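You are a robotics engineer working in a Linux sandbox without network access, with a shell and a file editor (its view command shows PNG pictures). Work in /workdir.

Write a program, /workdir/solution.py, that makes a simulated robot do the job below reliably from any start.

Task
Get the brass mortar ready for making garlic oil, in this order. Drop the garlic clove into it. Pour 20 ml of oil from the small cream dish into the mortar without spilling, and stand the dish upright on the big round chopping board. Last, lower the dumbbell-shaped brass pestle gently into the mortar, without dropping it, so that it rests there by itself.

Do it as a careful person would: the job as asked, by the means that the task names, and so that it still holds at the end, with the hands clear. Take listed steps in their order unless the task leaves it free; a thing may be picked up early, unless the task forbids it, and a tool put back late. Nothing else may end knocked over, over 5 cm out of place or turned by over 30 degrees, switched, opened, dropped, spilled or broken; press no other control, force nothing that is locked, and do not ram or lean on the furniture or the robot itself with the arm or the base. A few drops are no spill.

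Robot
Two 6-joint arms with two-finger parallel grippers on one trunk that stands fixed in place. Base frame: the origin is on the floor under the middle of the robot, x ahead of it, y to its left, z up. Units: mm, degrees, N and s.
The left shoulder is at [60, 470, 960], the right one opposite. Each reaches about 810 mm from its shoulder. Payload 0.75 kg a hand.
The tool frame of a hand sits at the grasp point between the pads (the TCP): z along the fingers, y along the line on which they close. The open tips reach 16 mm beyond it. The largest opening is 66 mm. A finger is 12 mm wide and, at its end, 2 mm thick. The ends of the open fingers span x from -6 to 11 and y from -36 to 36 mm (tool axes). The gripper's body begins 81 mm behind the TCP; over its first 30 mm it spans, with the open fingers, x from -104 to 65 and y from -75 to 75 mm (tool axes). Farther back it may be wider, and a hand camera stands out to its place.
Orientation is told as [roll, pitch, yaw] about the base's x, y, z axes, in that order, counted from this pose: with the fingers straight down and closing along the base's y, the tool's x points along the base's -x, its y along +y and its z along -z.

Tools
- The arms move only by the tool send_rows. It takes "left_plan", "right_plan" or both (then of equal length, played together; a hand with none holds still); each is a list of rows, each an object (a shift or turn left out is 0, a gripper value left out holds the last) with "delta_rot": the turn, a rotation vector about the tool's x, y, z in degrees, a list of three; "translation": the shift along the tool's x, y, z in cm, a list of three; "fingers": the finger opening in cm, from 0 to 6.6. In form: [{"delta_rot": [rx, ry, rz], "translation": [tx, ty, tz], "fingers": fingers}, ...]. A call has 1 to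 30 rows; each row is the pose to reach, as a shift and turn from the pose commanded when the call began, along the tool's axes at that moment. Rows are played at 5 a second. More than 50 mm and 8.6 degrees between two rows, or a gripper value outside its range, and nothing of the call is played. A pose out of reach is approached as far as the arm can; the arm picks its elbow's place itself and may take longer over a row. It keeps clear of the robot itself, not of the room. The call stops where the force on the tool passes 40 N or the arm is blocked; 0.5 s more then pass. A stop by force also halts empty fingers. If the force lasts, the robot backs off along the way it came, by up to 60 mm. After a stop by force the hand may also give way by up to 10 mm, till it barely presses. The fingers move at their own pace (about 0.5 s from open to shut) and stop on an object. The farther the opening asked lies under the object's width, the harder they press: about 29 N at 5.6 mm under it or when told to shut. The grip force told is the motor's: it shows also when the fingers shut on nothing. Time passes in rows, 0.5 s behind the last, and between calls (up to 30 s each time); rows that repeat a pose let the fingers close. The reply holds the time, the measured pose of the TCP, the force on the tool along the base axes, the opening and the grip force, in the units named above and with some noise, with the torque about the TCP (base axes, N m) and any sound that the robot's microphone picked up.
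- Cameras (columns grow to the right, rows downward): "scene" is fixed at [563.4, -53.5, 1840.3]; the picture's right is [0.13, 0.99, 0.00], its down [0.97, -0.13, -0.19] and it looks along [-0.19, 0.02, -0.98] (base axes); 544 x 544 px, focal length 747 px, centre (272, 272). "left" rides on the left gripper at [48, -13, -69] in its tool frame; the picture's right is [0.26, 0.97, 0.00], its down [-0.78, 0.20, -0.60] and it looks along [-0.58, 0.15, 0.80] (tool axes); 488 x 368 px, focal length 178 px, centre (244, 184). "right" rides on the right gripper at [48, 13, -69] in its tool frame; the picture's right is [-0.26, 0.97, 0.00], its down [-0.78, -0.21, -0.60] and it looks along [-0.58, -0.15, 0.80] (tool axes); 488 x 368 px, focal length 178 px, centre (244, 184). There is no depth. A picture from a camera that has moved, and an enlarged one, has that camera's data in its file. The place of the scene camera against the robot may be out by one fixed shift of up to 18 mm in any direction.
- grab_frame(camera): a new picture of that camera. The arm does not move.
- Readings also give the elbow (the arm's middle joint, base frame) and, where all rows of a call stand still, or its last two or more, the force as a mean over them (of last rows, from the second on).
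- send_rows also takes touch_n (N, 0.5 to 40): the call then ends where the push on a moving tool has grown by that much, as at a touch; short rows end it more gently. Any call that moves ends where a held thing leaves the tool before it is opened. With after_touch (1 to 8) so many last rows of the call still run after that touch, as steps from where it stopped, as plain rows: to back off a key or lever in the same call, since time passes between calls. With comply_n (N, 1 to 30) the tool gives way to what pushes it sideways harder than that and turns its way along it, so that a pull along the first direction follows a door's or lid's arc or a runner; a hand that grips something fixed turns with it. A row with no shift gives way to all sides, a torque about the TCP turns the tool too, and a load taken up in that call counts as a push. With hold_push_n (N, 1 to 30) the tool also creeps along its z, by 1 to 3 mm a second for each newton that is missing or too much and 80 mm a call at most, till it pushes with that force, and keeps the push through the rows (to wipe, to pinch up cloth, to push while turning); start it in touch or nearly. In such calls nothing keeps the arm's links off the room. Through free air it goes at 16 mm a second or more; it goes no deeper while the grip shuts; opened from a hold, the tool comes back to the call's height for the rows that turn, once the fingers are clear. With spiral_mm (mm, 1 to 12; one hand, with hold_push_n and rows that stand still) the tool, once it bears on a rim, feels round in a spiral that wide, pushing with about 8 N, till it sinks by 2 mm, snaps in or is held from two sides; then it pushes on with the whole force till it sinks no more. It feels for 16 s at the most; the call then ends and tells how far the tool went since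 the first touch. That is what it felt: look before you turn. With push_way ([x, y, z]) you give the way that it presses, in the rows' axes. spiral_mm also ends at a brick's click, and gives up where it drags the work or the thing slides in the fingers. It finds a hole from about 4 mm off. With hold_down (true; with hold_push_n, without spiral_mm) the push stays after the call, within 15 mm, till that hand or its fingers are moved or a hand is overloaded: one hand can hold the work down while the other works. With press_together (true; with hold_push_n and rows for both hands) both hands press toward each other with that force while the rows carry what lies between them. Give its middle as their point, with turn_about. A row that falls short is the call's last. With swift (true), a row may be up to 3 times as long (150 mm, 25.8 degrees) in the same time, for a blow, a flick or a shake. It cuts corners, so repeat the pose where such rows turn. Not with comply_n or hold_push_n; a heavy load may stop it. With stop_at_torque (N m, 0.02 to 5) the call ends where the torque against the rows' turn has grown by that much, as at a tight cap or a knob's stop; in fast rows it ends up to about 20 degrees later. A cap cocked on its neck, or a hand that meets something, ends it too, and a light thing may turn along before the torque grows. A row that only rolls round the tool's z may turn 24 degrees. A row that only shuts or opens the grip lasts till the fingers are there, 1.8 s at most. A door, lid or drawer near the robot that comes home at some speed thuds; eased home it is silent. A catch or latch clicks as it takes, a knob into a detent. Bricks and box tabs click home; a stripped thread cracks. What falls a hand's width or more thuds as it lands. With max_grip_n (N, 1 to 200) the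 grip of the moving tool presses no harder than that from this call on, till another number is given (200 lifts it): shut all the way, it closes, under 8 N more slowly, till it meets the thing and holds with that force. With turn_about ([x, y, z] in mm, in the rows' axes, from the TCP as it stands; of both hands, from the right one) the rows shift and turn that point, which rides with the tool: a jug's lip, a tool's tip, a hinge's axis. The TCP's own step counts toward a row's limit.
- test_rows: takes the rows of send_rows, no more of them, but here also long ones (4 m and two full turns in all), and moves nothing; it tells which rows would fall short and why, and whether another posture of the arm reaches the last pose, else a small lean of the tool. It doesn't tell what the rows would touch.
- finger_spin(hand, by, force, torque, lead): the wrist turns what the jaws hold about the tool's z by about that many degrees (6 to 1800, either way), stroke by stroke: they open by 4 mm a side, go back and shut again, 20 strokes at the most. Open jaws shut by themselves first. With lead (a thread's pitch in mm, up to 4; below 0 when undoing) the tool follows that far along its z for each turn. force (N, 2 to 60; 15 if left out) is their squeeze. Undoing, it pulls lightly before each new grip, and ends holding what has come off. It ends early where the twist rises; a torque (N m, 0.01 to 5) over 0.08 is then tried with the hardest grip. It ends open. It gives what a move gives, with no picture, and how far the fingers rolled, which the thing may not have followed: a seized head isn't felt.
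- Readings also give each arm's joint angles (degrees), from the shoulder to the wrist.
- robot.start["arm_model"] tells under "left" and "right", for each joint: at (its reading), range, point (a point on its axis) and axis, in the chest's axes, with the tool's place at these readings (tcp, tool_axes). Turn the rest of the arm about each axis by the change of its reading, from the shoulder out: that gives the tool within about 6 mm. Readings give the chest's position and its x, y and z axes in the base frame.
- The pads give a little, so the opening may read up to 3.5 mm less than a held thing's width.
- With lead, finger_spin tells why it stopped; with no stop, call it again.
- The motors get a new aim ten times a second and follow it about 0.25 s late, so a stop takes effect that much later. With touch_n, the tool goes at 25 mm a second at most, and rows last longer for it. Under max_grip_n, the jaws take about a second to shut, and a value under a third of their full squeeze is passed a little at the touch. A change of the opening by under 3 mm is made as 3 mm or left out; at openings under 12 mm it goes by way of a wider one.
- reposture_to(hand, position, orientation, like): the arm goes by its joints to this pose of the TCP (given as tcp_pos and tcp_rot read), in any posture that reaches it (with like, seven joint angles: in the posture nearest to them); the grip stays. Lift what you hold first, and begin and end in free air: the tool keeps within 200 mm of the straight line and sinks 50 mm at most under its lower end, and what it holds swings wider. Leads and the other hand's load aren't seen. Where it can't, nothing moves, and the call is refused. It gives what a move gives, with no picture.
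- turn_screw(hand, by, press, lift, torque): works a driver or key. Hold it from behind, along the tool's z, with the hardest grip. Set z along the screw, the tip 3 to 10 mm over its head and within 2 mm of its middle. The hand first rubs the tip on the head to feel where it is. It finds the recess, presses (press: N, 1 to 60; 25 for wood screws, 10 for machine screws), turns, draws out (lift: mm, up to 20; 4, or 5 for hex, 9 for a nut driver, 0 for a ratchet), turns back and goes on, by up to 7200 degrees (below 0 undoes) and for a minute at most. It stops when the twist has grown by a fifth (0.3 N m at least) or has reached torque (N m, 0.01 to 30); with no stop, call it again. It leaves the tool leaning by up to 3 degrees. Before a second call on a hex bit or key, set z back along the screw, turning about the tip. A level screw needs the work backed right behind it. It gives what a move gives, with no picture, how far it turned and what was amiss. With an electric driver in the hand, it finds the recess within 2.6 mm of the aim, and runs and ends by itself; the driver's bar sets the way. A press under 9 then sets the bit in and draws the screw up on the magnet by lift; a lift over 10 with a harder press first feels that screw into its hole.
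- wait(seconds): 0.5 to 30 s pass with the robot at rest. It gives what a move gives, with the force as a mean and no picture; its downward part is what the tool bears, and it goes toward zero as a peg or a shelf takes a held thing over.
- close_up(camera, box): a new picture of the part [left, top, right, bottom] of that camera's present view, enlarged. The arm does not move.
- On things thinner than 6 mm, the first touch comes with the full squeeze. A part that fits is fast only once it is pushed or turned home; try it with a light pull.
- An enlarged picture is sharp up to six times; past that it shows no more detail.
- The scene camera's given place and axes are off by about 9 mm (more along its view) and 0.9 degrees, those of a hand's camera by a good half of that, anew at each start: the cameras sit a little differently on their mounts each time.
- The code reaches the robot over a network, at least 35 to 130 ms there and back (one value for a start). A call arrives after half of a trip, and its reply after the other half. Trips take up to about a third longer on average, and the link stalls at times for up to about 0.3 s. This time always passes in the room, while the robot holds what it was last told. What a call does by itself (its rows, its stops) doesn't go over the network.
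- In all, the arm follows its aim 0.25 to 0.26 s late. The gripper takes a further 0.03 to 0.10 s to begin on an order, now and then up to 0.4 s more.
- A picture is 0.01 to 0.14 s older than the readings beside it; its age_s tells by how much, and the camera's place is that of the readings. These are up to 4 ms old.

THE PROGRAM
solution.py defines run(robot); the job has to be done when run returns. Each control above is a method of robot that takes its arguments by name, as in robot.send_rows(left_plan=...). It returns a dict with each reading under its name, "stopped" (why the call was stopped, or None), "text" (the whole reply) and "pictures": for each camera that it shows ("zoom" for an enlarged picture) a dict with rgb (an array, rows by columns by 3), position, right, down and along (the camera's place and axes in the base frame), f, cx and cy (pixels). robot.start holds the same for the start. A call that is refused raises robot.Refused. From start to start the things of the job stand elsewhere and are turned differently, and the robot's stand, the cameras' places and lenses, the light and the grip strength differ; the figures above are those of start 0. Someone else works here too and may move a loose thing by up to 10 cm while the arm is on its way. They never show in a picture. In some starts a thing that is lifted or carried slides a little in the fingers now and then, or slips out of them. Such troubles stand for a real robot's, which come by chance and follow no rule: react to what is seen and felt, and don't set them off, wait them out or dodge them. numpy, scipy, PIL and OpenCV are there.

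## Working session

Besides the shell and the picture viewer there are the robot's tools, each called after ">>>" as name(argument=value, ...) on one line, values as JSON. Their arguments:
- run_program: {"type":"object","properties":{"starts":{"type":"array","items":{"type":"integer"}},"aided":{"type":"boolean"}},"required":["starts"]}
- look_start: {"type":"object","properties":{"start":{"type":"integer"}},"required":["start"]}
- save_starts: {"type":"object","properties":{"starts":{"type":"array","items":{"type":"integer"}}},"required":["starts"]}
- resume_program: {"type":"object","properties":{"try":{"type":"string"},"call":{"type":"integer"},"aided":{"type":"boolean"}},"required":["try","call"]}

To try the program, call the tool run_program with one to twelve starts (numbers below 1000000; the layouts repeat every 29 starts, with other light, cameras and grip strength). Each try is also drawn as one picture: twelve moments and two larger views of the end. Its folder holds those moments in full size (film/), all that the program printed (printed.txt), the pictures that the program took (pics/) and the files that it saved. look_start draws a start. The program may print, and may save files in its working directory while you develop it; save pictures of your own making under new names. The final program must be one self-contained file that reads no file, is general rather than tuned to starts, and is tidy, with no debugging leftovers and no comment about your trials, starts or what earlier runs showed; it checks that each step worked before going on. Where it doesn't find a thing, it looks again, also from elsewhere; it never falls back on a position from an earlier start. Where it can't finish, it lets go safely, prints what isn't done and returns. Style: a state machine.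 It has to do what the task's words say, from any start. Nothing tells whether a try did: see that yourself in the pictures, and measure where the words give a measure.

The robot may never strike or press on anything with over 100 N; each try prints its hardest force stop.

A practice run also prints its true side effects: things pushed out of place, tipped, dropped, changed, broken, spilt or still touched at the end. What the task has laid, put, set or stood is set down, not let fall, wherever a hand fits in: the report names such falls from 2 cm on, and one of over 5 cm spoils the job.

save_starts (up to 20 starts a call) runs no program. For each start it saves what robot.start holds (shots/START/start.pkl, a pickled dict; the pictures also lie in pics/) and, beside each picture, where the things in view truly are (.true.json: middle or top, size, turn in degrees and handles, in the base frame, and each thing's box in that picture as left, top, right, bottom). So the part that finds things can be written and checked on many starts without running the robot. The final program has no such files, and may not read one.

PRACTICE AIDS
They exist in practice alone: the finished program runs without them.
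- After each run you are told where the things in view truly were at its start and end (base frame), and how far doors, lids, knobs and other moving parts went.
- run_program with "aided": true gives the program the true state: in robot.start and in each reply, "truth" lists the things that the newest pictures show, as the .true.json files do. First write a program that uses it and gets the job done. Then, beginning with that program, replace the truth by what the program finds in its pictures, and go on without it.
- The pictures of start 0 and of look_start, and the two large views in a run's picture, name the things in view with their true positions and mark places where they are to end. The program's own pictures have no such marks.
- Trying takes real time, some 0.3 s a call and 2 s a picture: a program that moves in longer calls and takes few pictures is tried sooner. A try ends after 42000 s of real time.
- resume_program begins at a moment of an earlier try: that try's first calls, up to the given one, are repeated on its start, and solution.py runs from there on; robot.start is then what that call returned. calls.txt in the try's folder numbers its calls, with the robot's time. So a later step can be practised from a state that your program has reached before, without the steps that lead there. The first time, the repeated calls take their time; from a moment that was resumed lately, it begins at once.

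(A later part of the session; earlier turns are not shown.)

```bash
cd /workdir; ls; cat build.sh; wc -l src/*.py; cat src/a_core.py
```

```text
build.sh
dev
pics
runs
shots
solution.py
src
start0
#!/bin/bash
# usage: build.sh [extra dev files]   (no argument: final program)
cd /workdir
cat src/*.py "$@" > solution.py
python3 -c "import ast;ast.parse(open('solution.py').read())"
  555 src/a_core.py
  188 src/b_arm.py
  460 src/c_job.py
 1203 total
"""Gets a mortar ready for garlic oil: clove in, 20 ml of oil in, dish on the board, pestle in.

Things are found by fitting their known outlines to the pictures. The hands' readings are some
degrees off, so every grasp and every set-down is aimed by the camera of the hand that does it.
The oil is measured from the line where it meets the dish's wall. Units: mm, degrees, N, ml.
"""
import itertools
import math
from collections import Counter
from dataclasses import dataclass, replace
from enum import Enum
from functools import partial

import cv2
import numpy as np
from scipy.ndimage import gaussian_filter1d
from scipy.spatial.transform import Rotation

UP = np.array([0.0, 0.0, 1.0])
FINGERS_DOWN = np.diag([-1.0, 1.0, -1.0])


# ---------------------------------------------------------------------------------- geometry

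def unit(v):
    v = np.asarray(v, float)
    return v / np.maximum(np.linalg.norm(v, axis=-1, keepdims=True), 1e-9)


def turn(vector):
    """Rotation matrix of a rotation vector in degrees."""
    return Rotation.from_rotvec(np.asarray(vector, float), degrees=True).as_matrix()


def turn_vector(matrix):
    return Rotation.from_matrix(matrix).as_rotvec(degrees=True)


def angle_between(a, b):
    return math.degrees(math.acos(np.clip(unit(a) @ unit(b), -1, 1)))


def aligning(a, b):
    """Smallest rotation that takes direction a to direction b."""
    return turn(unit(np.cross(a, b)) * angle_between(a, b))


def heading(azimuth):
    a = np.radians(azimuth)
    return np.stack([np.cos(a), np.sin(a), np.zeros_like(a)], -1)


def azimuth_of(v):
    return math.degrees(math.atan2(v[1], v[0]))


def wrapped(angle, period=360.0):
    return (angle + period / 2) % period - period / 2


def flat_distance(a, b):
    return np.linalg.norm((np.asarray(a) - b)[..., :2], axis=-1)


def leaning(azimuth, lean, roll=0.0):
    """Tool axes with the fingers leaning from straight down toward an azimuth."""
    return turn(UP * azimuth) @ turn([0, -lean, 0]) @ FINGERS_DOWN @ turn([0, 0, roll])


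def grid(xs, ys, zs):
    return np.array(list(itertools.product(xs, ys, zs)), float)


def steps(reach, step):
    count = int(reach // step)
    return np.arange(-count, count + 1) * float(step)


class Pose:
    """A place p and axes R."""

    def __init__(self, p=(0, 0, 0), R=None):
        self.p = np.array(p, float)
        self.R = np.eye(3) if R is None else np.array(R, float)

    def __matmul__(self, other):
        return Pose(self.outer(other.p), self.R @ other.R)

    def inverse(self):
        return Pose(-self.p @ self.R, self.R.T)

    def outer(self, points):
        return np.asarray(points, float) @ self.R.T + self.p

    def inner(self, points):
        return (np.asarray(points, float) - self.p) @ self.R

    def shifted(self, shift):
        return Pose(self.p + shift, self.R)

    def turned(self, rotation, pivot):
        return Pose(pivot + rotation @ (self.p - pivot), rotation @ self.R)

    def toward(self, other, share):
        rotation = turn(turn_vector(other.R @ self.R.T) * share)
        return Pose(self.p + (other.p - self.p) * share, rotation @ self.R)

    def angle_to(self, other):
        return np.linalg.norm(turn_vector(other.R @ self.R.T))

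    def upright(self):
        return Pose(self.p, aligning(self.axis, UP) @ self.R)

    @property
    def axis(self):
        return self.R[:, 2]


# ------------------------------------------------------------------------------------ shapes
# outline(eye) gives points of the outline seen from eye, and their outward normals square to
# the line of sight, all in the shape's own frame.

def square_to_sight(points, tangents, outward, eye):
    normals = unit(np.cross(points - eye, tangents))
    return normals * np.sign(np.sum(normals * outward, -1))[:, None]


def ring(radius, height, count):
    out = heading(np.arange(count) * 360.0 / count)
    return out * radius + UP * height, np.cross(UP, out), out


def rings(*sections):
    """Points on level rings, each ring given as radius and height."""
    return np.vstack([ring(radius, height, 18)[0] for radius, height in sections])


class Revolved:
    """A turned solid, from (radius, height) pairs, bottom to top."""

    def __init__(self, profile, spacing):
        self.profile = np.array(profile, float)
        self.spacing = spacing
        self.radius, self.height = self.profile.max(0)
        self.levels = np.linspace(0, self.height, 60)
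        self.radii = np.interp(self.levels, self.profile[:, 1], self.profile[:, 0])

    def hides(self, eye, points):
        """Whether the lines of sight through the points meet the solid."""
        sight = points - eye
        rise = np.where(np.abs(sight[:, 2:]) < 1e-6, 1e-6, sight[:, 2:])
        share = (self.levels - eye[2]) / rise
        spread = np.hypot(eye[0] + share * sight[:, :1], eye[1] + share * sight[:, 1:2])
        return np.any((spread < self.radii) & (share > 0), 1)

    def outline(self, eye):
        corners = np.vstack([[0, 0], self.profile, [0, self.height]])
        runs = np.diff(corners, axis=0)
        faces = unit(runs[:, ::-1] * [1, -1])
        away, bearing = math.hypot(eye[0], eye[1]), azimuth_of(eye)
        parts = []
        for k in range(1, len(corners) - 1):
            radius, height = corners[k]
            points, tangents, out = ring(radius, height, max(12, int(6.3 * radius / self.spacing)))
            sides = [out * face[0] + UP * face[1] for face in faces[k - 1:k + 1]]
            facing = [np.sum(side * (eye - points), 1) for side in sides]
            keep = facing[0] * facing[1] < 0
            parts.append((points[keep], tangents[keep], (sides[0] + sides[1])[keep]))
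            if faces[k][0] < 0.05:
                continue
            cosine = (radius - faces[k][1] * (eye[2] - height) / faces[k][0]) / max(away, 1e-6)
            if abs(cosine) < 1:
                count = max(1, round(np.linalg.norm(runs[k]) / self.spacing))
                along = corners[k] + np.outer((np.arange(count) + 0.5) / count, runs[k])
                for side in (-1, 1):
                    out = heading(bearing + side * math.degrees(math.acos(cosine)))
                    parts.append((along[:, :1] * out + along[:, 1:] * UP,
                                  np.tile(runs[k][0] * out + runs[k][1] * UP, (count, 1)),
                                  np.tile(faces[k][0] * out + faces[k][1] * UP, (count, 1))))
        points, tangents, outward = (np.vstack(column) for column in zip(*parts))
        normals = square_to_sight(points, tangents, outward, eye)
        free = ~self.hides(eye, points + normals)
        return points[free], normals[free]


class Ellipsoid:
    def __init__(self, half_axes):
        self.half_axes = np.array(half_axes, float)

    def outline(self, eye):
        eye = eye / self.half_axes
        distance = np.linalg.norm(eye)
        points = ring(math.sqrt(1 - distance ** -2), 1 / distance, 48)[0] @ aligning(UP, eye).T
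        return points * self.half_axes, unit(points / self.half_axes)


class Edges:
    """Straight edges, each given as start, end and outward direction."""

    def __init__(self, edges, count):
        start, end, outward = (np.repeat(np.array(column, float), count, 0) for column in zip(*edges))
        share = np.tile((np.arange(count) + 0.5) / count, len(edges))[:, None]
        self.points, self.tangents, self.outward = start + (end - start) * share, end - start, outward

    def outline(self, eye):
        return self.points, square_to_sight(self.points, self.tangents, self.outward, eye)


class Faceted:
    """A cone of flat facets, from its rim at height zero down to its foot."""

    def __init__(self, rim_radius, foot_radius, depth, sides):
        rim, foot = ring(rim_radius, 0, sides)[0], ring(foot_radius, -depth, sides)[0]
        next_rim, next_foot = np.roll(rim, -1, 0), np.roll(foot, -1, 0)
        self.rim, self.faces = rim, np.cross(next_rim - rim, rim - foot)
        self.edges = Edges(list(zip(rim, next_rim, unit(self.faces) + UP))
                           + list(zip(foot, next_foot, unit(self.faces) - UP))
                           + list(zip(rim, foot, self.faces + np.roll(self.faces, 1, 0))), 8)

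    def outline(self, eye):
        facing = np.sum(self.faces * (eye - self.rim), 1) > 0
        keep = np.repeat(np.concatenate([~facing, facing, facing != np.roll(facing, 1)]), 8)
        points, normals = self.edges.outline(eye)
        return points[keep], normals[keep]


def fingertips(opening):
    """The edges of both open fingers that a hand's camera sees, in the tool frame."""
    edges = []
    for side in (-1, 1):
        far, near, top, far_root, near_root = (
            (x, side * (opening / 2 + y), z) for x, y, z in
            ((-1.9, 0.1, 15), (8.3, 0.6, 16), (8.3, -0.8, 16), (-9.7, 2, -10), (13.7, 10, -10)))
        edges += [(far, near, (0, -side, 1)), (far, far_root, (-1, -side, 0)),
                  (top, near_root, (1, side, 0))]
    return Edges(edges, 12)


def finger_hulls(opening):
    """For each finger, points that enclose it, in the tool frame."""
    corners = np.array([(-3, -1, 17), (9.5, -1, 17), (9.5, 3, 17), (-3, 3, 17),
                        (-27, 2, -64), (23, 2, -55), (23, 31, -50), (-27, 90, -64)])
    return [(corners + [0, opening / 2, 0]) * [1, side, 1] for side in (-1, 1)]


# ------------------------------------------------------------------------------------ vision

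def colour_channels(rgb, grain):
    """Measures of brightness and colour; gold and plain are shares from 0 to 1."""
    smooth = cv2.GaussianBlur(rgb.astype(np.float32), (0, 0), 0.7)
    red, green, blue = cv2.split(smooth)
    light, white = np.log(smooth.mean(2) + 40), np.log(blue + 40)
    ivory = np.log(green + 10) - 0.6 * np.log(red + 10) - 0.4 * np.log(blue + 10)
    hue = green / (red + 1)
    gold = np.clip(np.log((red + green + 20) / (2 * blue + 20)) * 3.5 - 0.5, 0, 1)
    return {"light": light, "dark": -light, "white": white, "yellow": -white,
            "ivory": cv2.GaussianBlur(ivory, (0, 0), grain), "amber": np.tanh((ivory - 0.02) * 8) / 2,
            "gold": gold * np.clip((hue - 0.5) * 10, 0, 1) * np.clip((1.15 - hue) * 10, 0, 1),
            "plain": np.clip(2.5 - 20 * np.abs(ivory), 0, 1) * np.clip(smooth.mean(2) / 20 - 1.5, 0, 1)}


class View:
    """A picture with its camera, and channels that can be read at points in space."""

    def __init__(self, picture, correction=Pose()):
        self.eye = correction.outer(picture["position"])
        self.axes = np.array([picture[k] for k in ("right", "down", "along")]) @ correction.R.T
        self.focal = float(picture["f"])
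        self.centre = np.array([picture["cx"], picture["cy"]], float)
        self.rgb = np.asarray(picture["rgb"])
        self.size = np.array(self.rgb.shape[1::-1])
        self.channels = colour_channels(self.rgb, grain=max(0.3, self.focal / 700))

    def pixels(self, points):
        local = (np.asarray(points, float) - self.eye) @ self.axes.T
        return self.centre + self.focal * local[..., :2] / np.maximum(local[..., 2:], 1.0)

    def read(self, channel, points):
        """Values at the points; NaN outside the picture and where it is masked."""
        uv = np.clip(self.pixels(points) - 0.5, -9, 9999).astype(np.float32).reshape(-1, 2)
        count = len(uv)
        uv = np.resize(uv, (count // 1024 + 1, 1024, 2))
        values = cv2.remap(self.channels[channel], uv, None, cv2.INTER_LINEAR,
                           borderMode=cv2.BORDER_CONSTANT, borderValue=math.nan)
        return values.ravel()[:count].reshape(np.shape(points)[:-1])

    def mask(self, points):
        """Blanks out the convex hull of the points."""
        hull = cv2.convexHull(np.clip(self.pixels(points), -20000, 20000).astype(np.int32))
        covered = cv2.fillConvexPoly(np.zeros(self.rgb.shape[:2], np.uint8), hull, 1) > 0
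        for values in self.channels.values():
            values[covered] = math.nan

    def outline(self, shape, pose):
        points, normals = shape.outline(pose.inner(self.eye))
        return pose.outer(points), normals @ pose.R.T

    def edges(self, channel, points, normals, width, either_way=False):
        """Offsets along the normals at which the channel falls most steeply, and the falls."""
        pixel = np.median(np.linalg.norm(points - self.eye, axis=1)) / self.focal
        step = max(width / 12, pixel / 2)
        offsets = steps(width + 4 * step, step)
        values = self.read(channel, points[:, None] + normals[:, None] * offsets[:, None])
        fall = -gaussian_filter1d(values, 1.3, axis=1, order=1, mode="nearest", truncate=2.5) * 4
        seen = ~np.isnan(fall[:, len(offsets) // 2])
        fall = np.nan_to_num(np.abs(fall) if either_way else fall)
        best = np.argmax((fall * np.exp(-0.5 * (offsets / width) ** 2))[:, 3:-3], 1) + 3
        before, peak, after = (fall[np.arange(len(best)), best + k] for k in (-1, 0, 1))
        between = np.clip(0.5 * (before - after) / np.minimum(before - 2 * peak + after, -1e-9), -1, 1)
        return offsets[best] + between * step, np.where(seen, peak, math.nan)


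def robust_solve(rows, targets, scale, prior_rows, prior_targets):
    """Least squares in which targets far beyond scale count little."""
    solution = np.zeros(rows.shape[1])
    for loosening in (4, 2, 1, 1, 1):
        weights = 1 / (1 + ((targets - rows @ solution) / (scale * loosening)) ** 2) / scale
        solution = np.linalg.lstsq(np.vstack([rows * weights[:, None], prior_rows]),
                                   np.concatenate([targets * weights, prior_targets]), rcond=None)[0]
    return solution


@dataclass(frozen=True, eq=False)
class Model:
    """How a thing shows: its shape, the channel that falls at its outline, and how clearly."""
    name: str
    shape: object
    hull: np.ndarray
    channel: str
    least_fall: float
    tolerance: float
    step: float
    enough: float
    either_way: bool = False
    spins: tuple = (0,)
    marks: tuple = ()
    filling: str = ""
    shift_sd: tuple = (40, 40, 15)
    turn_sd: tuple = (4, 4, 90)

    @property
    def radius(self):
        return self.hull[:, 0].max()

    @property
    def foot(self):
        return self.hull[:, 2].min()

    @property
    def top(self):
        return self.hull[:, 2].max()


@dataclass
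class Fit:
    pose: Pose
    agreement: float
    seen: float


def refine(view, model, pose, widths, prior):
    """Pulls a model onto the picture's edges; its sds tell how firmly the prior pose holds it."""
    stiffness = np.diag(3 / np.concatenate([model.shift_sd, np.radians(model.turn_sd)]))
    for width in widths:
        points, normals = view.outline(model.shape, pose)
        if len(points) < 8:
            return Fit(pose, 0.0, 0.0)
        offsets, falls = view.edges(model.channel, points, normals, width, model.either_way)
        found = falls > model.least_fall
        rows = np.hstack([normals, np.cross(points - pose.p, normals)])
        back = np.concatenate([prior.p - pose.p, np.radians(turn_vector(prior.R @ pose.R.T))])
        change = robust_solve(rows[found], offsets[found], max(width / 5, model.tolerance / 2),
                              stiffness, stiffness @ back)
        pose = Pose(pose.p + change[:3], turn(np.degrees(change[3:])) @ pose.R)
    close = max(model.tolerance, 0.7 * np.linalg.norm(pose.p - view.eye) / view.focal)
    agreeing = found & (np.abs(offsets - rows @ change) < close)
    seen = ~np.isnan(falls)
    return Fit(pose, agreeing.sum() / max(seen.sum(), 1), seen.mean())


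def seen_mean(values):
    """The mean of each row without its NaNs, marked down where few values are left."""
    return np.nansum(values, 1) / np.maximum(np.sum(~np.isnan(values), 1), 0.45 * values.shape[1])


def likeness(view, model, pose, shifts):
    """For each shift of the pose, how well the picture's contrasts match the model, up to 1."""
    points, normals = view.outline(model.shape, pose)
    if len(points) < 8:
        return np.zeros(len(shifts))
    thinned = slice(None, None, len(points) // 48 + 1)
    points, margin = points[thinned], normals[thinned] * model.step
    pairs = [(model.channel, points - margin, points + margin, 3 * model.least_fall, model.either_way)]
    pairs += [(channel, pose.outer(inside), pose.outer(outside), 0.15, False)
              for channel, inside, outside in model.marks]
    scores = []
    for channel, inside, outside, softness, either_way in pairs:
        gain = view.read(channel, inside + shifts[:, None]) - view.read(channel, outside + shifts[:, None])
        gain = np.tanh((np.abs(gain) if either_way else gain) / softness)
        scores.append(seen_mean(gain))
    if not model.filling:
        return np.mean(scores, 0)
    return np.mean(scores, 0) * seen_mean(view.read(model.filling, points - 2 * margin + shifts[:, None])) ** 2


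def candidates(view, model, guess, reach, ground):
    """The likeliest poses within reach of the guess: on its own level, or else on the ground."""
    half = min(reach, 20 * model.step)
    tile = grid(steps(half, model.step), steps(half, model.step), [0])
    centres = steps(reach + half - 1, 2 * half)
    found = []
    for centre in grid(centres, centres, [0]):
        shifts = tile[np.linalg.norm(tile + centre, axis=1) <= reach]
        if ground:
            shifts[:, 2] = ground(guess.p + centre + shifts) - guess.p[2]
            shifts = shifts[~np.isnan(shifts[:, 2])]
        for spin in model.spins if len(shifts) else ():
            pose = guess.shifted(centre) @ Pose(R=turn(UP * spin))
            scores = likeness(view, model, pose, shifts)
            found.append((scores.max(), pose.shifted(shifts[np.argmax(scores)])))
    return [pose for _, pose in sorted(found, key=lambda entry: -entry[0])[:6]]


def matches(view, model, guess, reach, ground=None):
    """Poses near the guess that the picture bears out, each after its merit, the best first."""
    found = []
    for pose in candidates(view, model, guess, reach, ground):
        sight = unit(pose.p - view.eye)
        near = grid(*[steps(2 * model.step, model.step / 2)] * 2, [0])
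        shifts = np.vstack([near + sight * depth for depth in steps(1.5 * model.shift_sd[2], model.step)])
        start = pose.shifted(shifts[np.argmax(likeness(view, model, pose, shifts))])
        for widths in ((2, 1.5, 1, 0.7, 0.5, 0.5, 0.5), (1, 0.7, 0.5, 0.5, 0.5)):
            fit = refine(view, model, start, np.array(widths) * model.step, pose)
            if fit.seen > 0.3 and angle_between(fit.pose.axis, guess.axis) < 3 * model.turn_sd[0]:
                found.append((fit.agreement * likeness(view, model, fit.pose, np.zeros((1, 3)))[0], fit.pose))
    distinct = []
    for merit, pose in sorted(found, key=lambda entry: -entry[0]):
        if all(flat_distance(pose.p, other.p) > 8 * model.step for _, other in distinct):
            distinct.append((merit, pose))
    return distinct


def find(view, model, guesses, reach):
    """The model's best pose near any of the guesses, or None where the picture does not show it."""
    found = [match for guess in guesses for match in matches(view, model, guess, reach)]
    merit, pose = max(found, key=lambda entry: entry[0], default=(0, None))
    return pose if merit >= model.enough else None


# ------------------------------------------------------------------------------------ things

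MORTAR_FLOOR = 16.0
CLOVE_SIZE = (16.0, 9.5, 8.5)

BOARD = Model("board", Revolved([(176.4, 0), (177.8, 3), (177.8, 13), (175.7, 16)], 8),
              rings((178, 0), (178, 16)), "light", least_fall=0.08, tolerance=1.2, step=6, enough=0.25)

MORTAR = Model("mortar", Revolved([(48.3, 0), (46.8, 5), (44.8, 15), (50.3, 35), (56, 55), (60.1, 70),
                                   (61.4, 74), (57.5, 77)], 4), rings((49, 0), (62, 77)), "amber",
               least_fall=0.06, tolerance=1.0, step=4, enough=0.35, filling="gold")

PESTLE = Model("pestle", Revolved([(14, 0), (19.6, 4), (19.2, 12), (18.1, 25), (15.9, 40), (11.8, 58),
                                   (10.3, 80), (10.3, 135), (12.4, 147), (15.1, 157), (11.9, 164),
                                   (5.8, 168)], 3), rings((21, 0), (17, 84), (16, 168)), "yellow",
               least_fall=0.05, tolerance=1.0, step=3, enough=0.45, filling="gold")

CLOVE = Model("clove", Ellipsoid(CLOVE_SIZE), rings((18, -8.5), (18, 8.5)), "ivory", least_fall=0.004,
              tolerance=1.2, step=2, enough=0.55, spins=tuple(range(0, 180, 30)), filling="plain",
              shift_sd=(40, 40, 4), turn_sd=(3, 3, 90))

CLOVE_ON_BRASS = replace(CLOVE, channel="white", least_fall=0.06, enough=0.35, filling="")

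DISH = Model("dish", Faceted(47.3, 28, 32.7, 18), rings((30, -32.7), (49, 2)), "white", least_fall=0.05,
             tolerance=0.5, step=3, enough=0.4, spins=(0, 10),
             marks=(("amber", rings((22, -17)), rings((42, -3))),))

DISH_ON_PALE = replace(DISH, least_fall=0.03, either_way=True)

HELD_DISH = replace(DISH_ON_PALE, enough=0.55, shift_sd=(5, 5, 5), turn_sd=(5, 5, 20))


# --------------------------------------------------------------------------------------- oil
# The inside of the dish is a cone with a flat floor; heights count from its rim.

WALL_RADIUS, WALL_SLOPE, FLOOR_HEIGHT, LIP_HEIGHT = 43.45, 0.595, -29.5, 1.3
LIP_RADIUS = WALL_RADIUS + WALL_SLOPE * LIP_HEIGHT


@dataclass
class Oil:
    """The oil's surface in the dish's frame: the points whose part along up equals level."""
    up: np.ndarray
    level: float

    @classmethod
    def holding(cls, volume, up):
        levels = np.linspace(-45, 5, 101)
        return cls(up, np.interp(volume, [cls(up, level).volume for level in levels], levels))

    @classmethod
    def brimming(cls, up):
        return cls(up, LIP_HEIGHT * up[2] - LIP_RADIUS * math.hypot(up[0], up[1]))

    @property
    def volume(self):
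        heights, thickness = np.linspace(FLOOR_HEIGHT, LIP_HEIGHT, 300, retstep=True)
        radii = WALL_RADIUS + WALL_SLOPE * heights
        slant = max(math.hypot(self.up[0], self.up[1]), 1e-4)
        angles = np.arccos(np.clip((heights * self.up[2] - self.level) / (slant * radii), -1, 1))
        areas = radii ** 2 * (angles - np.sin(2 * angles) / 2)
        return np.sum(areas[1:] + areas[:-1]) / 2 * thickness / 1000

    def shore(self, eye):
        """Visible points of the oil's edge, their normals, and how far a rise of 1 mm moves them."""
        out = heading(np.arange(0, 360, 2.0))
        foot = out * (WALL_RADIUS + WALL_SLOPE * FLOOR_HEIGHT) + UP * FLOOR_HEIGHT
        climb = out * WALL_SLOPE + UP
        rise = (self.level - foot @ self.up) / (climb @ self.up)
        points = foot + climb * rise[:, None]
        faces = unit(UP * WALL_SLOPE - out)
        dry, uphill = rise < 0, unit(self.up * [1, 1, 0])
        overshoot = (foot[dry] @ self.up - self.level) / (uphill @ self.up)
        points[dry], faces[dry], climb[dry] = foot[dry] - uphill * overshoot[:, None], UP, uphill
        normals = square_to_sight(points, np.cross(self.up, faces), climb, eye)
        gain = np.sum(climb * normals, 1) / (climb @ self.up)
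        crossing = points + (eye - points) * (LIP_HEIGHT - points[:, 2:]) / (eye[2] - points[:, 2:])
        free = np.hypot(crossing[:, 0], crossing[:, 1]) < LIP_RADIUS - 2.5
        return points[free], normals[free], gain[free]


def gauge(view, dish):
    """The oil that a nearly upright dish is seen to hold; None if that is unclear."""
    eye, up = dish.inner(view.eye), dish.R.T @ UP

    def contrast(oil):
        points, normals, _ = oil.shore(eye)
        inside, outside = (view.read("yellow", dish.outer(points + normals * k)) for k in (-1, 1))
        return np.nansum(np.tanh((inside - outside) / 0.4))

    levels = np.arange(*(Oil.holding(volume, up).level for volume in (5, 85)), 0.5)
    oil = max((Oil(up, level) for level in levels), key=contrast)
    across = aligning(UP, up)[:, :2]
    stiffness = np.diag([0.01, 60, 60])
    for width in (3, 2, 1.5, 1, 1, 0.7):
        points, normals, gain = oil.shore(eye)
        if len(points) < 30:
            return None
        offsets, falls = view.edges("yellow", dish.outer(points), normals @ dish.R.T, width)
        found = falls > 0.06
        rows = gain[:, None] * np.column_stack([np.ones(len(points)), -points @ across])
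        change = robust_solve(rows[found], offsets[found], max(width / 5, 0.25),
                              stiffness, stiffness @ np.append(0, -oil.up @ across))
        oil = Oil(unit(oil.up + across @ change[1:]), oil.level + change[0])
    agreeing = found & (np.abs(offsets - rows @ change) < 0.6)
    return oil if agreeing.sum() > max(35, 0.65 * np.sum(~np.isnan(falls))) else None
```

```bash
cd /workdir; cat src/b_arm.py
```

```text
# ------------------------------------------------------------------------- cameras and arms

FULL_OPENING, FULL_GRIP = 66.0, 200
FINGER_MIDDLE = np.array([3.0, 0.0, 0.0])
ROW_TIME = 0.2
HAND_BODY = np.vstack([grid([-40, 0, 40], steps(75, 25), [-81, -111]),
                       grid([-104, -72], steps(30, 30), [-81, -111]),
                       grid([65], steps(30, 30), [-60, -90]),
                       grid([-35, 35], [-35, 35], [-150, -200])])


class Setback(Exception):
    """A step did not come off; it may be tried again."""


class Camera:
    """The scene camera; shift takes what it sees into the frame of the hands."""

    def __init__(self, robot, name, mount=Pose()):
        self.robot, self.name = robot, name
        self.lens = View(robot.start["pictures"][name], mount.inverse())
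        self.shift = np.zeros(3)

    def picture(self, points):
        """A new picture, enlarged on the points (in the frame of the mount) if there are any."""
        if points is None:
            return self.robot.grab_frame(camera=self.name)["pictures"][self.name]
        size = self.lens.size
        pixels = np.clip(self.lens.pixels(points - self.shift), 0, size)
        low, high = pixels.min(0), pixels.max(0)
        half = np.clip(np.max((high - low) / size), 1 / 6, 1) * size / 2
        middle = np.clip((low + high) / 2, half, size - half)
        box = [int(value) for value in np.concatenate([middle - half, middle + half])]
        return self.robot.close_up(camera=self.name, box=box)["pictures"]["zoom"]

    def view(self, points=None):
        return View(self.picture(points), Pose(self.shift))


class Arm:
    """One arm with its camera and its load. Poses are those read, set level by what is seen."""

    def __init__(self, robot, side):
        self.robot, self.side = robot, side
        model = robot.start["arm_model"][side]
        shoulder, elbow, wrist = (np.array(model["point"][k]) for k in (1, 3, 5))
        self.shoulder = shoulder + robot.start["chest position"]
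        self.upper_arm, self.forearm, self.hand = np.linalg.norm(
            [elbow - shoulder, wrist - elbow, model["tcp"] - wrist], axis=1)
        self.levelling = np.eye(3)
        self.note(robot.start)
        self.camera, self.camera_trust = Camera(robot, side, self.read), 0.0
        self.held, self.in_hand = None, None

    def note(self, reply):
        def reading(name):
            return reply[f"{self.side}_{name}"]
        axes = Rotation.from_euler("xyz", reading("tcp_rot"), degrees=True).as_matrix() @ FINGERS_DOWN
        self.read = Pose(reading("tcp_pos"), axes)
        self.opening = reading("opening")
        self.stopped = reply["stopped"]

    @property
    def pose(self):
        return Pose(self.read.p, self.levelling @ self.read.R)

    @property
    def load(self):
        return self.pose @ self.in_hand

    def carrying(self, pose):
        """The hand's pose that puts its load at this pose."""
        return pose @ self.in_hand.inverse()

    def bearing(self, point):
        return azimuth_of(point - self.shoulder)

    def post(self, inward, distance, height):
        """A pose with the fingers nearly down, placed from the shoulder; inward is in degrees."""
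        azimuth = -math.copysign(inward, self.shoulder[1])
        return Pose(self.shoulder + heading(azimuth) * distance + UP * height, leaning(azimuth, 18))

    def ease(self, pose):
        """The room, in about degrees, before the arm is stretched out or its wrist gets awkward."""
        span = pose.p - self.hand * pose.axis - self.shoulder
        length = np.linalg.norm(span)
        stretch = (self.upper_arm + self.forearm - length - 12) / 3
        cosine = (self.upper_arm ** 2 + length ** 2 - self.forearm ** 2) / (2 * self.upper_arm * length)
        if cosine >= 1:
            return stretch
        hinge = unit(np.cross(UP, span))
        upper_arm = turn(-hinge * math.degrees(math.acos(cosine))) @ unit(span) * self.upper_arm
        forearm = unit(span - upper_arm)
        wrist_hinge = unit(np.cross(forearm, pose.axis))
        bend = angle_between(forearm, pose.axis)
        return min(stretch, bend - 12, 122 - bend, 100 - angle_between(hinge, wrist_hinge),
                   (160 - angle_between(wrist_hinge, pose.R[:, 1])) / 2)

    def play(self, path, fingers=None, **options):
        """Runs through the poses, five a second; tells whether it got to the end."""
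        for first in range(0, len(path), 30):
            origin = path[first - 1] if first else self.pose
            rows = [{"translation": ((pose.p - origin.p) @ self.read.R / 10).tolist(),
                     "delta_rot": turn_vector(origin.R.T @ pose.R).tolist()}
                    for pose in path[first:first + 30]]
            if fingers is not None:
                rows[0]["fingers"] = fingers / 10
            self.note(self.robot.send_rows(**{f"{self.side}_plan": rows}, **options))
            if self.stopped:
                return False
        return True

    def glide(self, goal, speed=200, turn_speed=35, **options):
        """Moves along a straight line, starting and ending softly."""
        start = self.pose
        time = max(np.linalg.norm(goal.p - start.p) / speed, start.angle_to(goal) / turn_speed)
        count = max(1, math.ceil(1.5 * time / ROW_TIME))
        shares = np.arange(1, count + 1) / count
        if not self.play([start.toward(goal, share) for share in shares ** 2 * (3 - 2 * shares)], **options):
            raise Setback(f"the {self.side} arm was stopped: {self.stopped}")

    def go(self, goal, tolerance=None, **options):
        """Moves to the goal and, given a tolerance, takes up what the soft joints leave over."""
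        if self.ease(goal) < -4:
            raise Setback(f"the {self.side} arm cannot reach there")
        self.glide(goal, **options)
        for _ in range(4 if tolerance else 0):
            if max(np.linalg.norm(goal.p - self.pose.p), self.pose.angle_to(goal)) < tolerance:
                break
            self.glide(goal, speed=50, turn_speed=12)
        if np.linalg.norm(goal.p - self.pose.p) > 40:
            raise Setback(f"the {self.side} hand did not get where it was sent")

    def touch_down(self):
        """Lets the load sink slowly till it bears on something and sinks no more."""
        for rows in (18, 9, 9, 9, 9):
            height = self.pose.p[2]
            self.play([self.pose] * rows, hold_push_n=1.5, push_way=(-self.pose.R[2]).tolist())
            if rows < 18 and height - self.pose.p[2] < 1.5:
                return
        raise Setback(f"the {self.held.name} has not come to rest on anything")

    def fingers(self, opening, **options):
        self.play([self.pose] * 2, fingers=opening, **options)

    def grasp(self, model, pose, *forces):
        """Shuts the fingers on a thing with one force after another."""
        self.held, self.in_hand = model, self.pose.inverse() @ pose
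        for force in forces:
            self.fingers(0, max_grip_n=force)

    def release(self, opening):
        self.fingers(opening, max_grip_n=FULL_GRIP)
        self.held = None

    def wait(self, seconds):
        self.note(self.robot.wait(seconds=seconds))

    def view(self, points=None, with_load=False):
        """A picture by the hand's camera, enlarged on the points if any, less fingers and load."""
        picture = self.camera.picture(None if points is None else self.pose.inner(points))
        view = View(picture, self.pose @ Pose(self.camera.shift) @ self.read.inverse())
        for hull in finger_hulls(self.opening):
            view.mask(self.pose.outer(hull))
        if self.held and not with_load:
            view.mask(self.load.outer(self.held.hull))
        return view

    def level(self, seen):
        """Takes a thing that was seen askew to be upright; gives its pose after that."""
        correction = aligning(seen.axis, UP)
        self.levelling = correction @ self.levelling
        return seen.turned(correction, self.read.p)

    def calibrate(self):
        """Finds how the camera sits on the hand from where the open fingertips show."""
        tips = fingertips(self.opening)
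        model = Model("fingers", tips, tips.points, "dark", least_fall=0.08, tolerance=0.4, step=1,
                      enough=0.5, shift_sd=(40, 40, 40), turn_sd=(0.01, 0.01, 0.01))
        view = View(self.camera.picture(model.hull * 1.25), self.read.inverse())
        sight = unit(np.array([3, 0, 16]) - view.eye)
        shifts = grid(steps(9, 1), steps(9, 1), steps(21, 1.5)) @ aligning(UP, sight).T
        start = Pose(shifts[np.argmax(likeness(view, model, Pose(), shifts))])
        fit = refine(view, model, start, (2, 1.5, 1, 1, 0.7), start)
        if fit.agreement > max(self.camera_trust, model.enough):
            self.camera.shift, self.camera_trust = -fit.pose.p, fit.agreement
```

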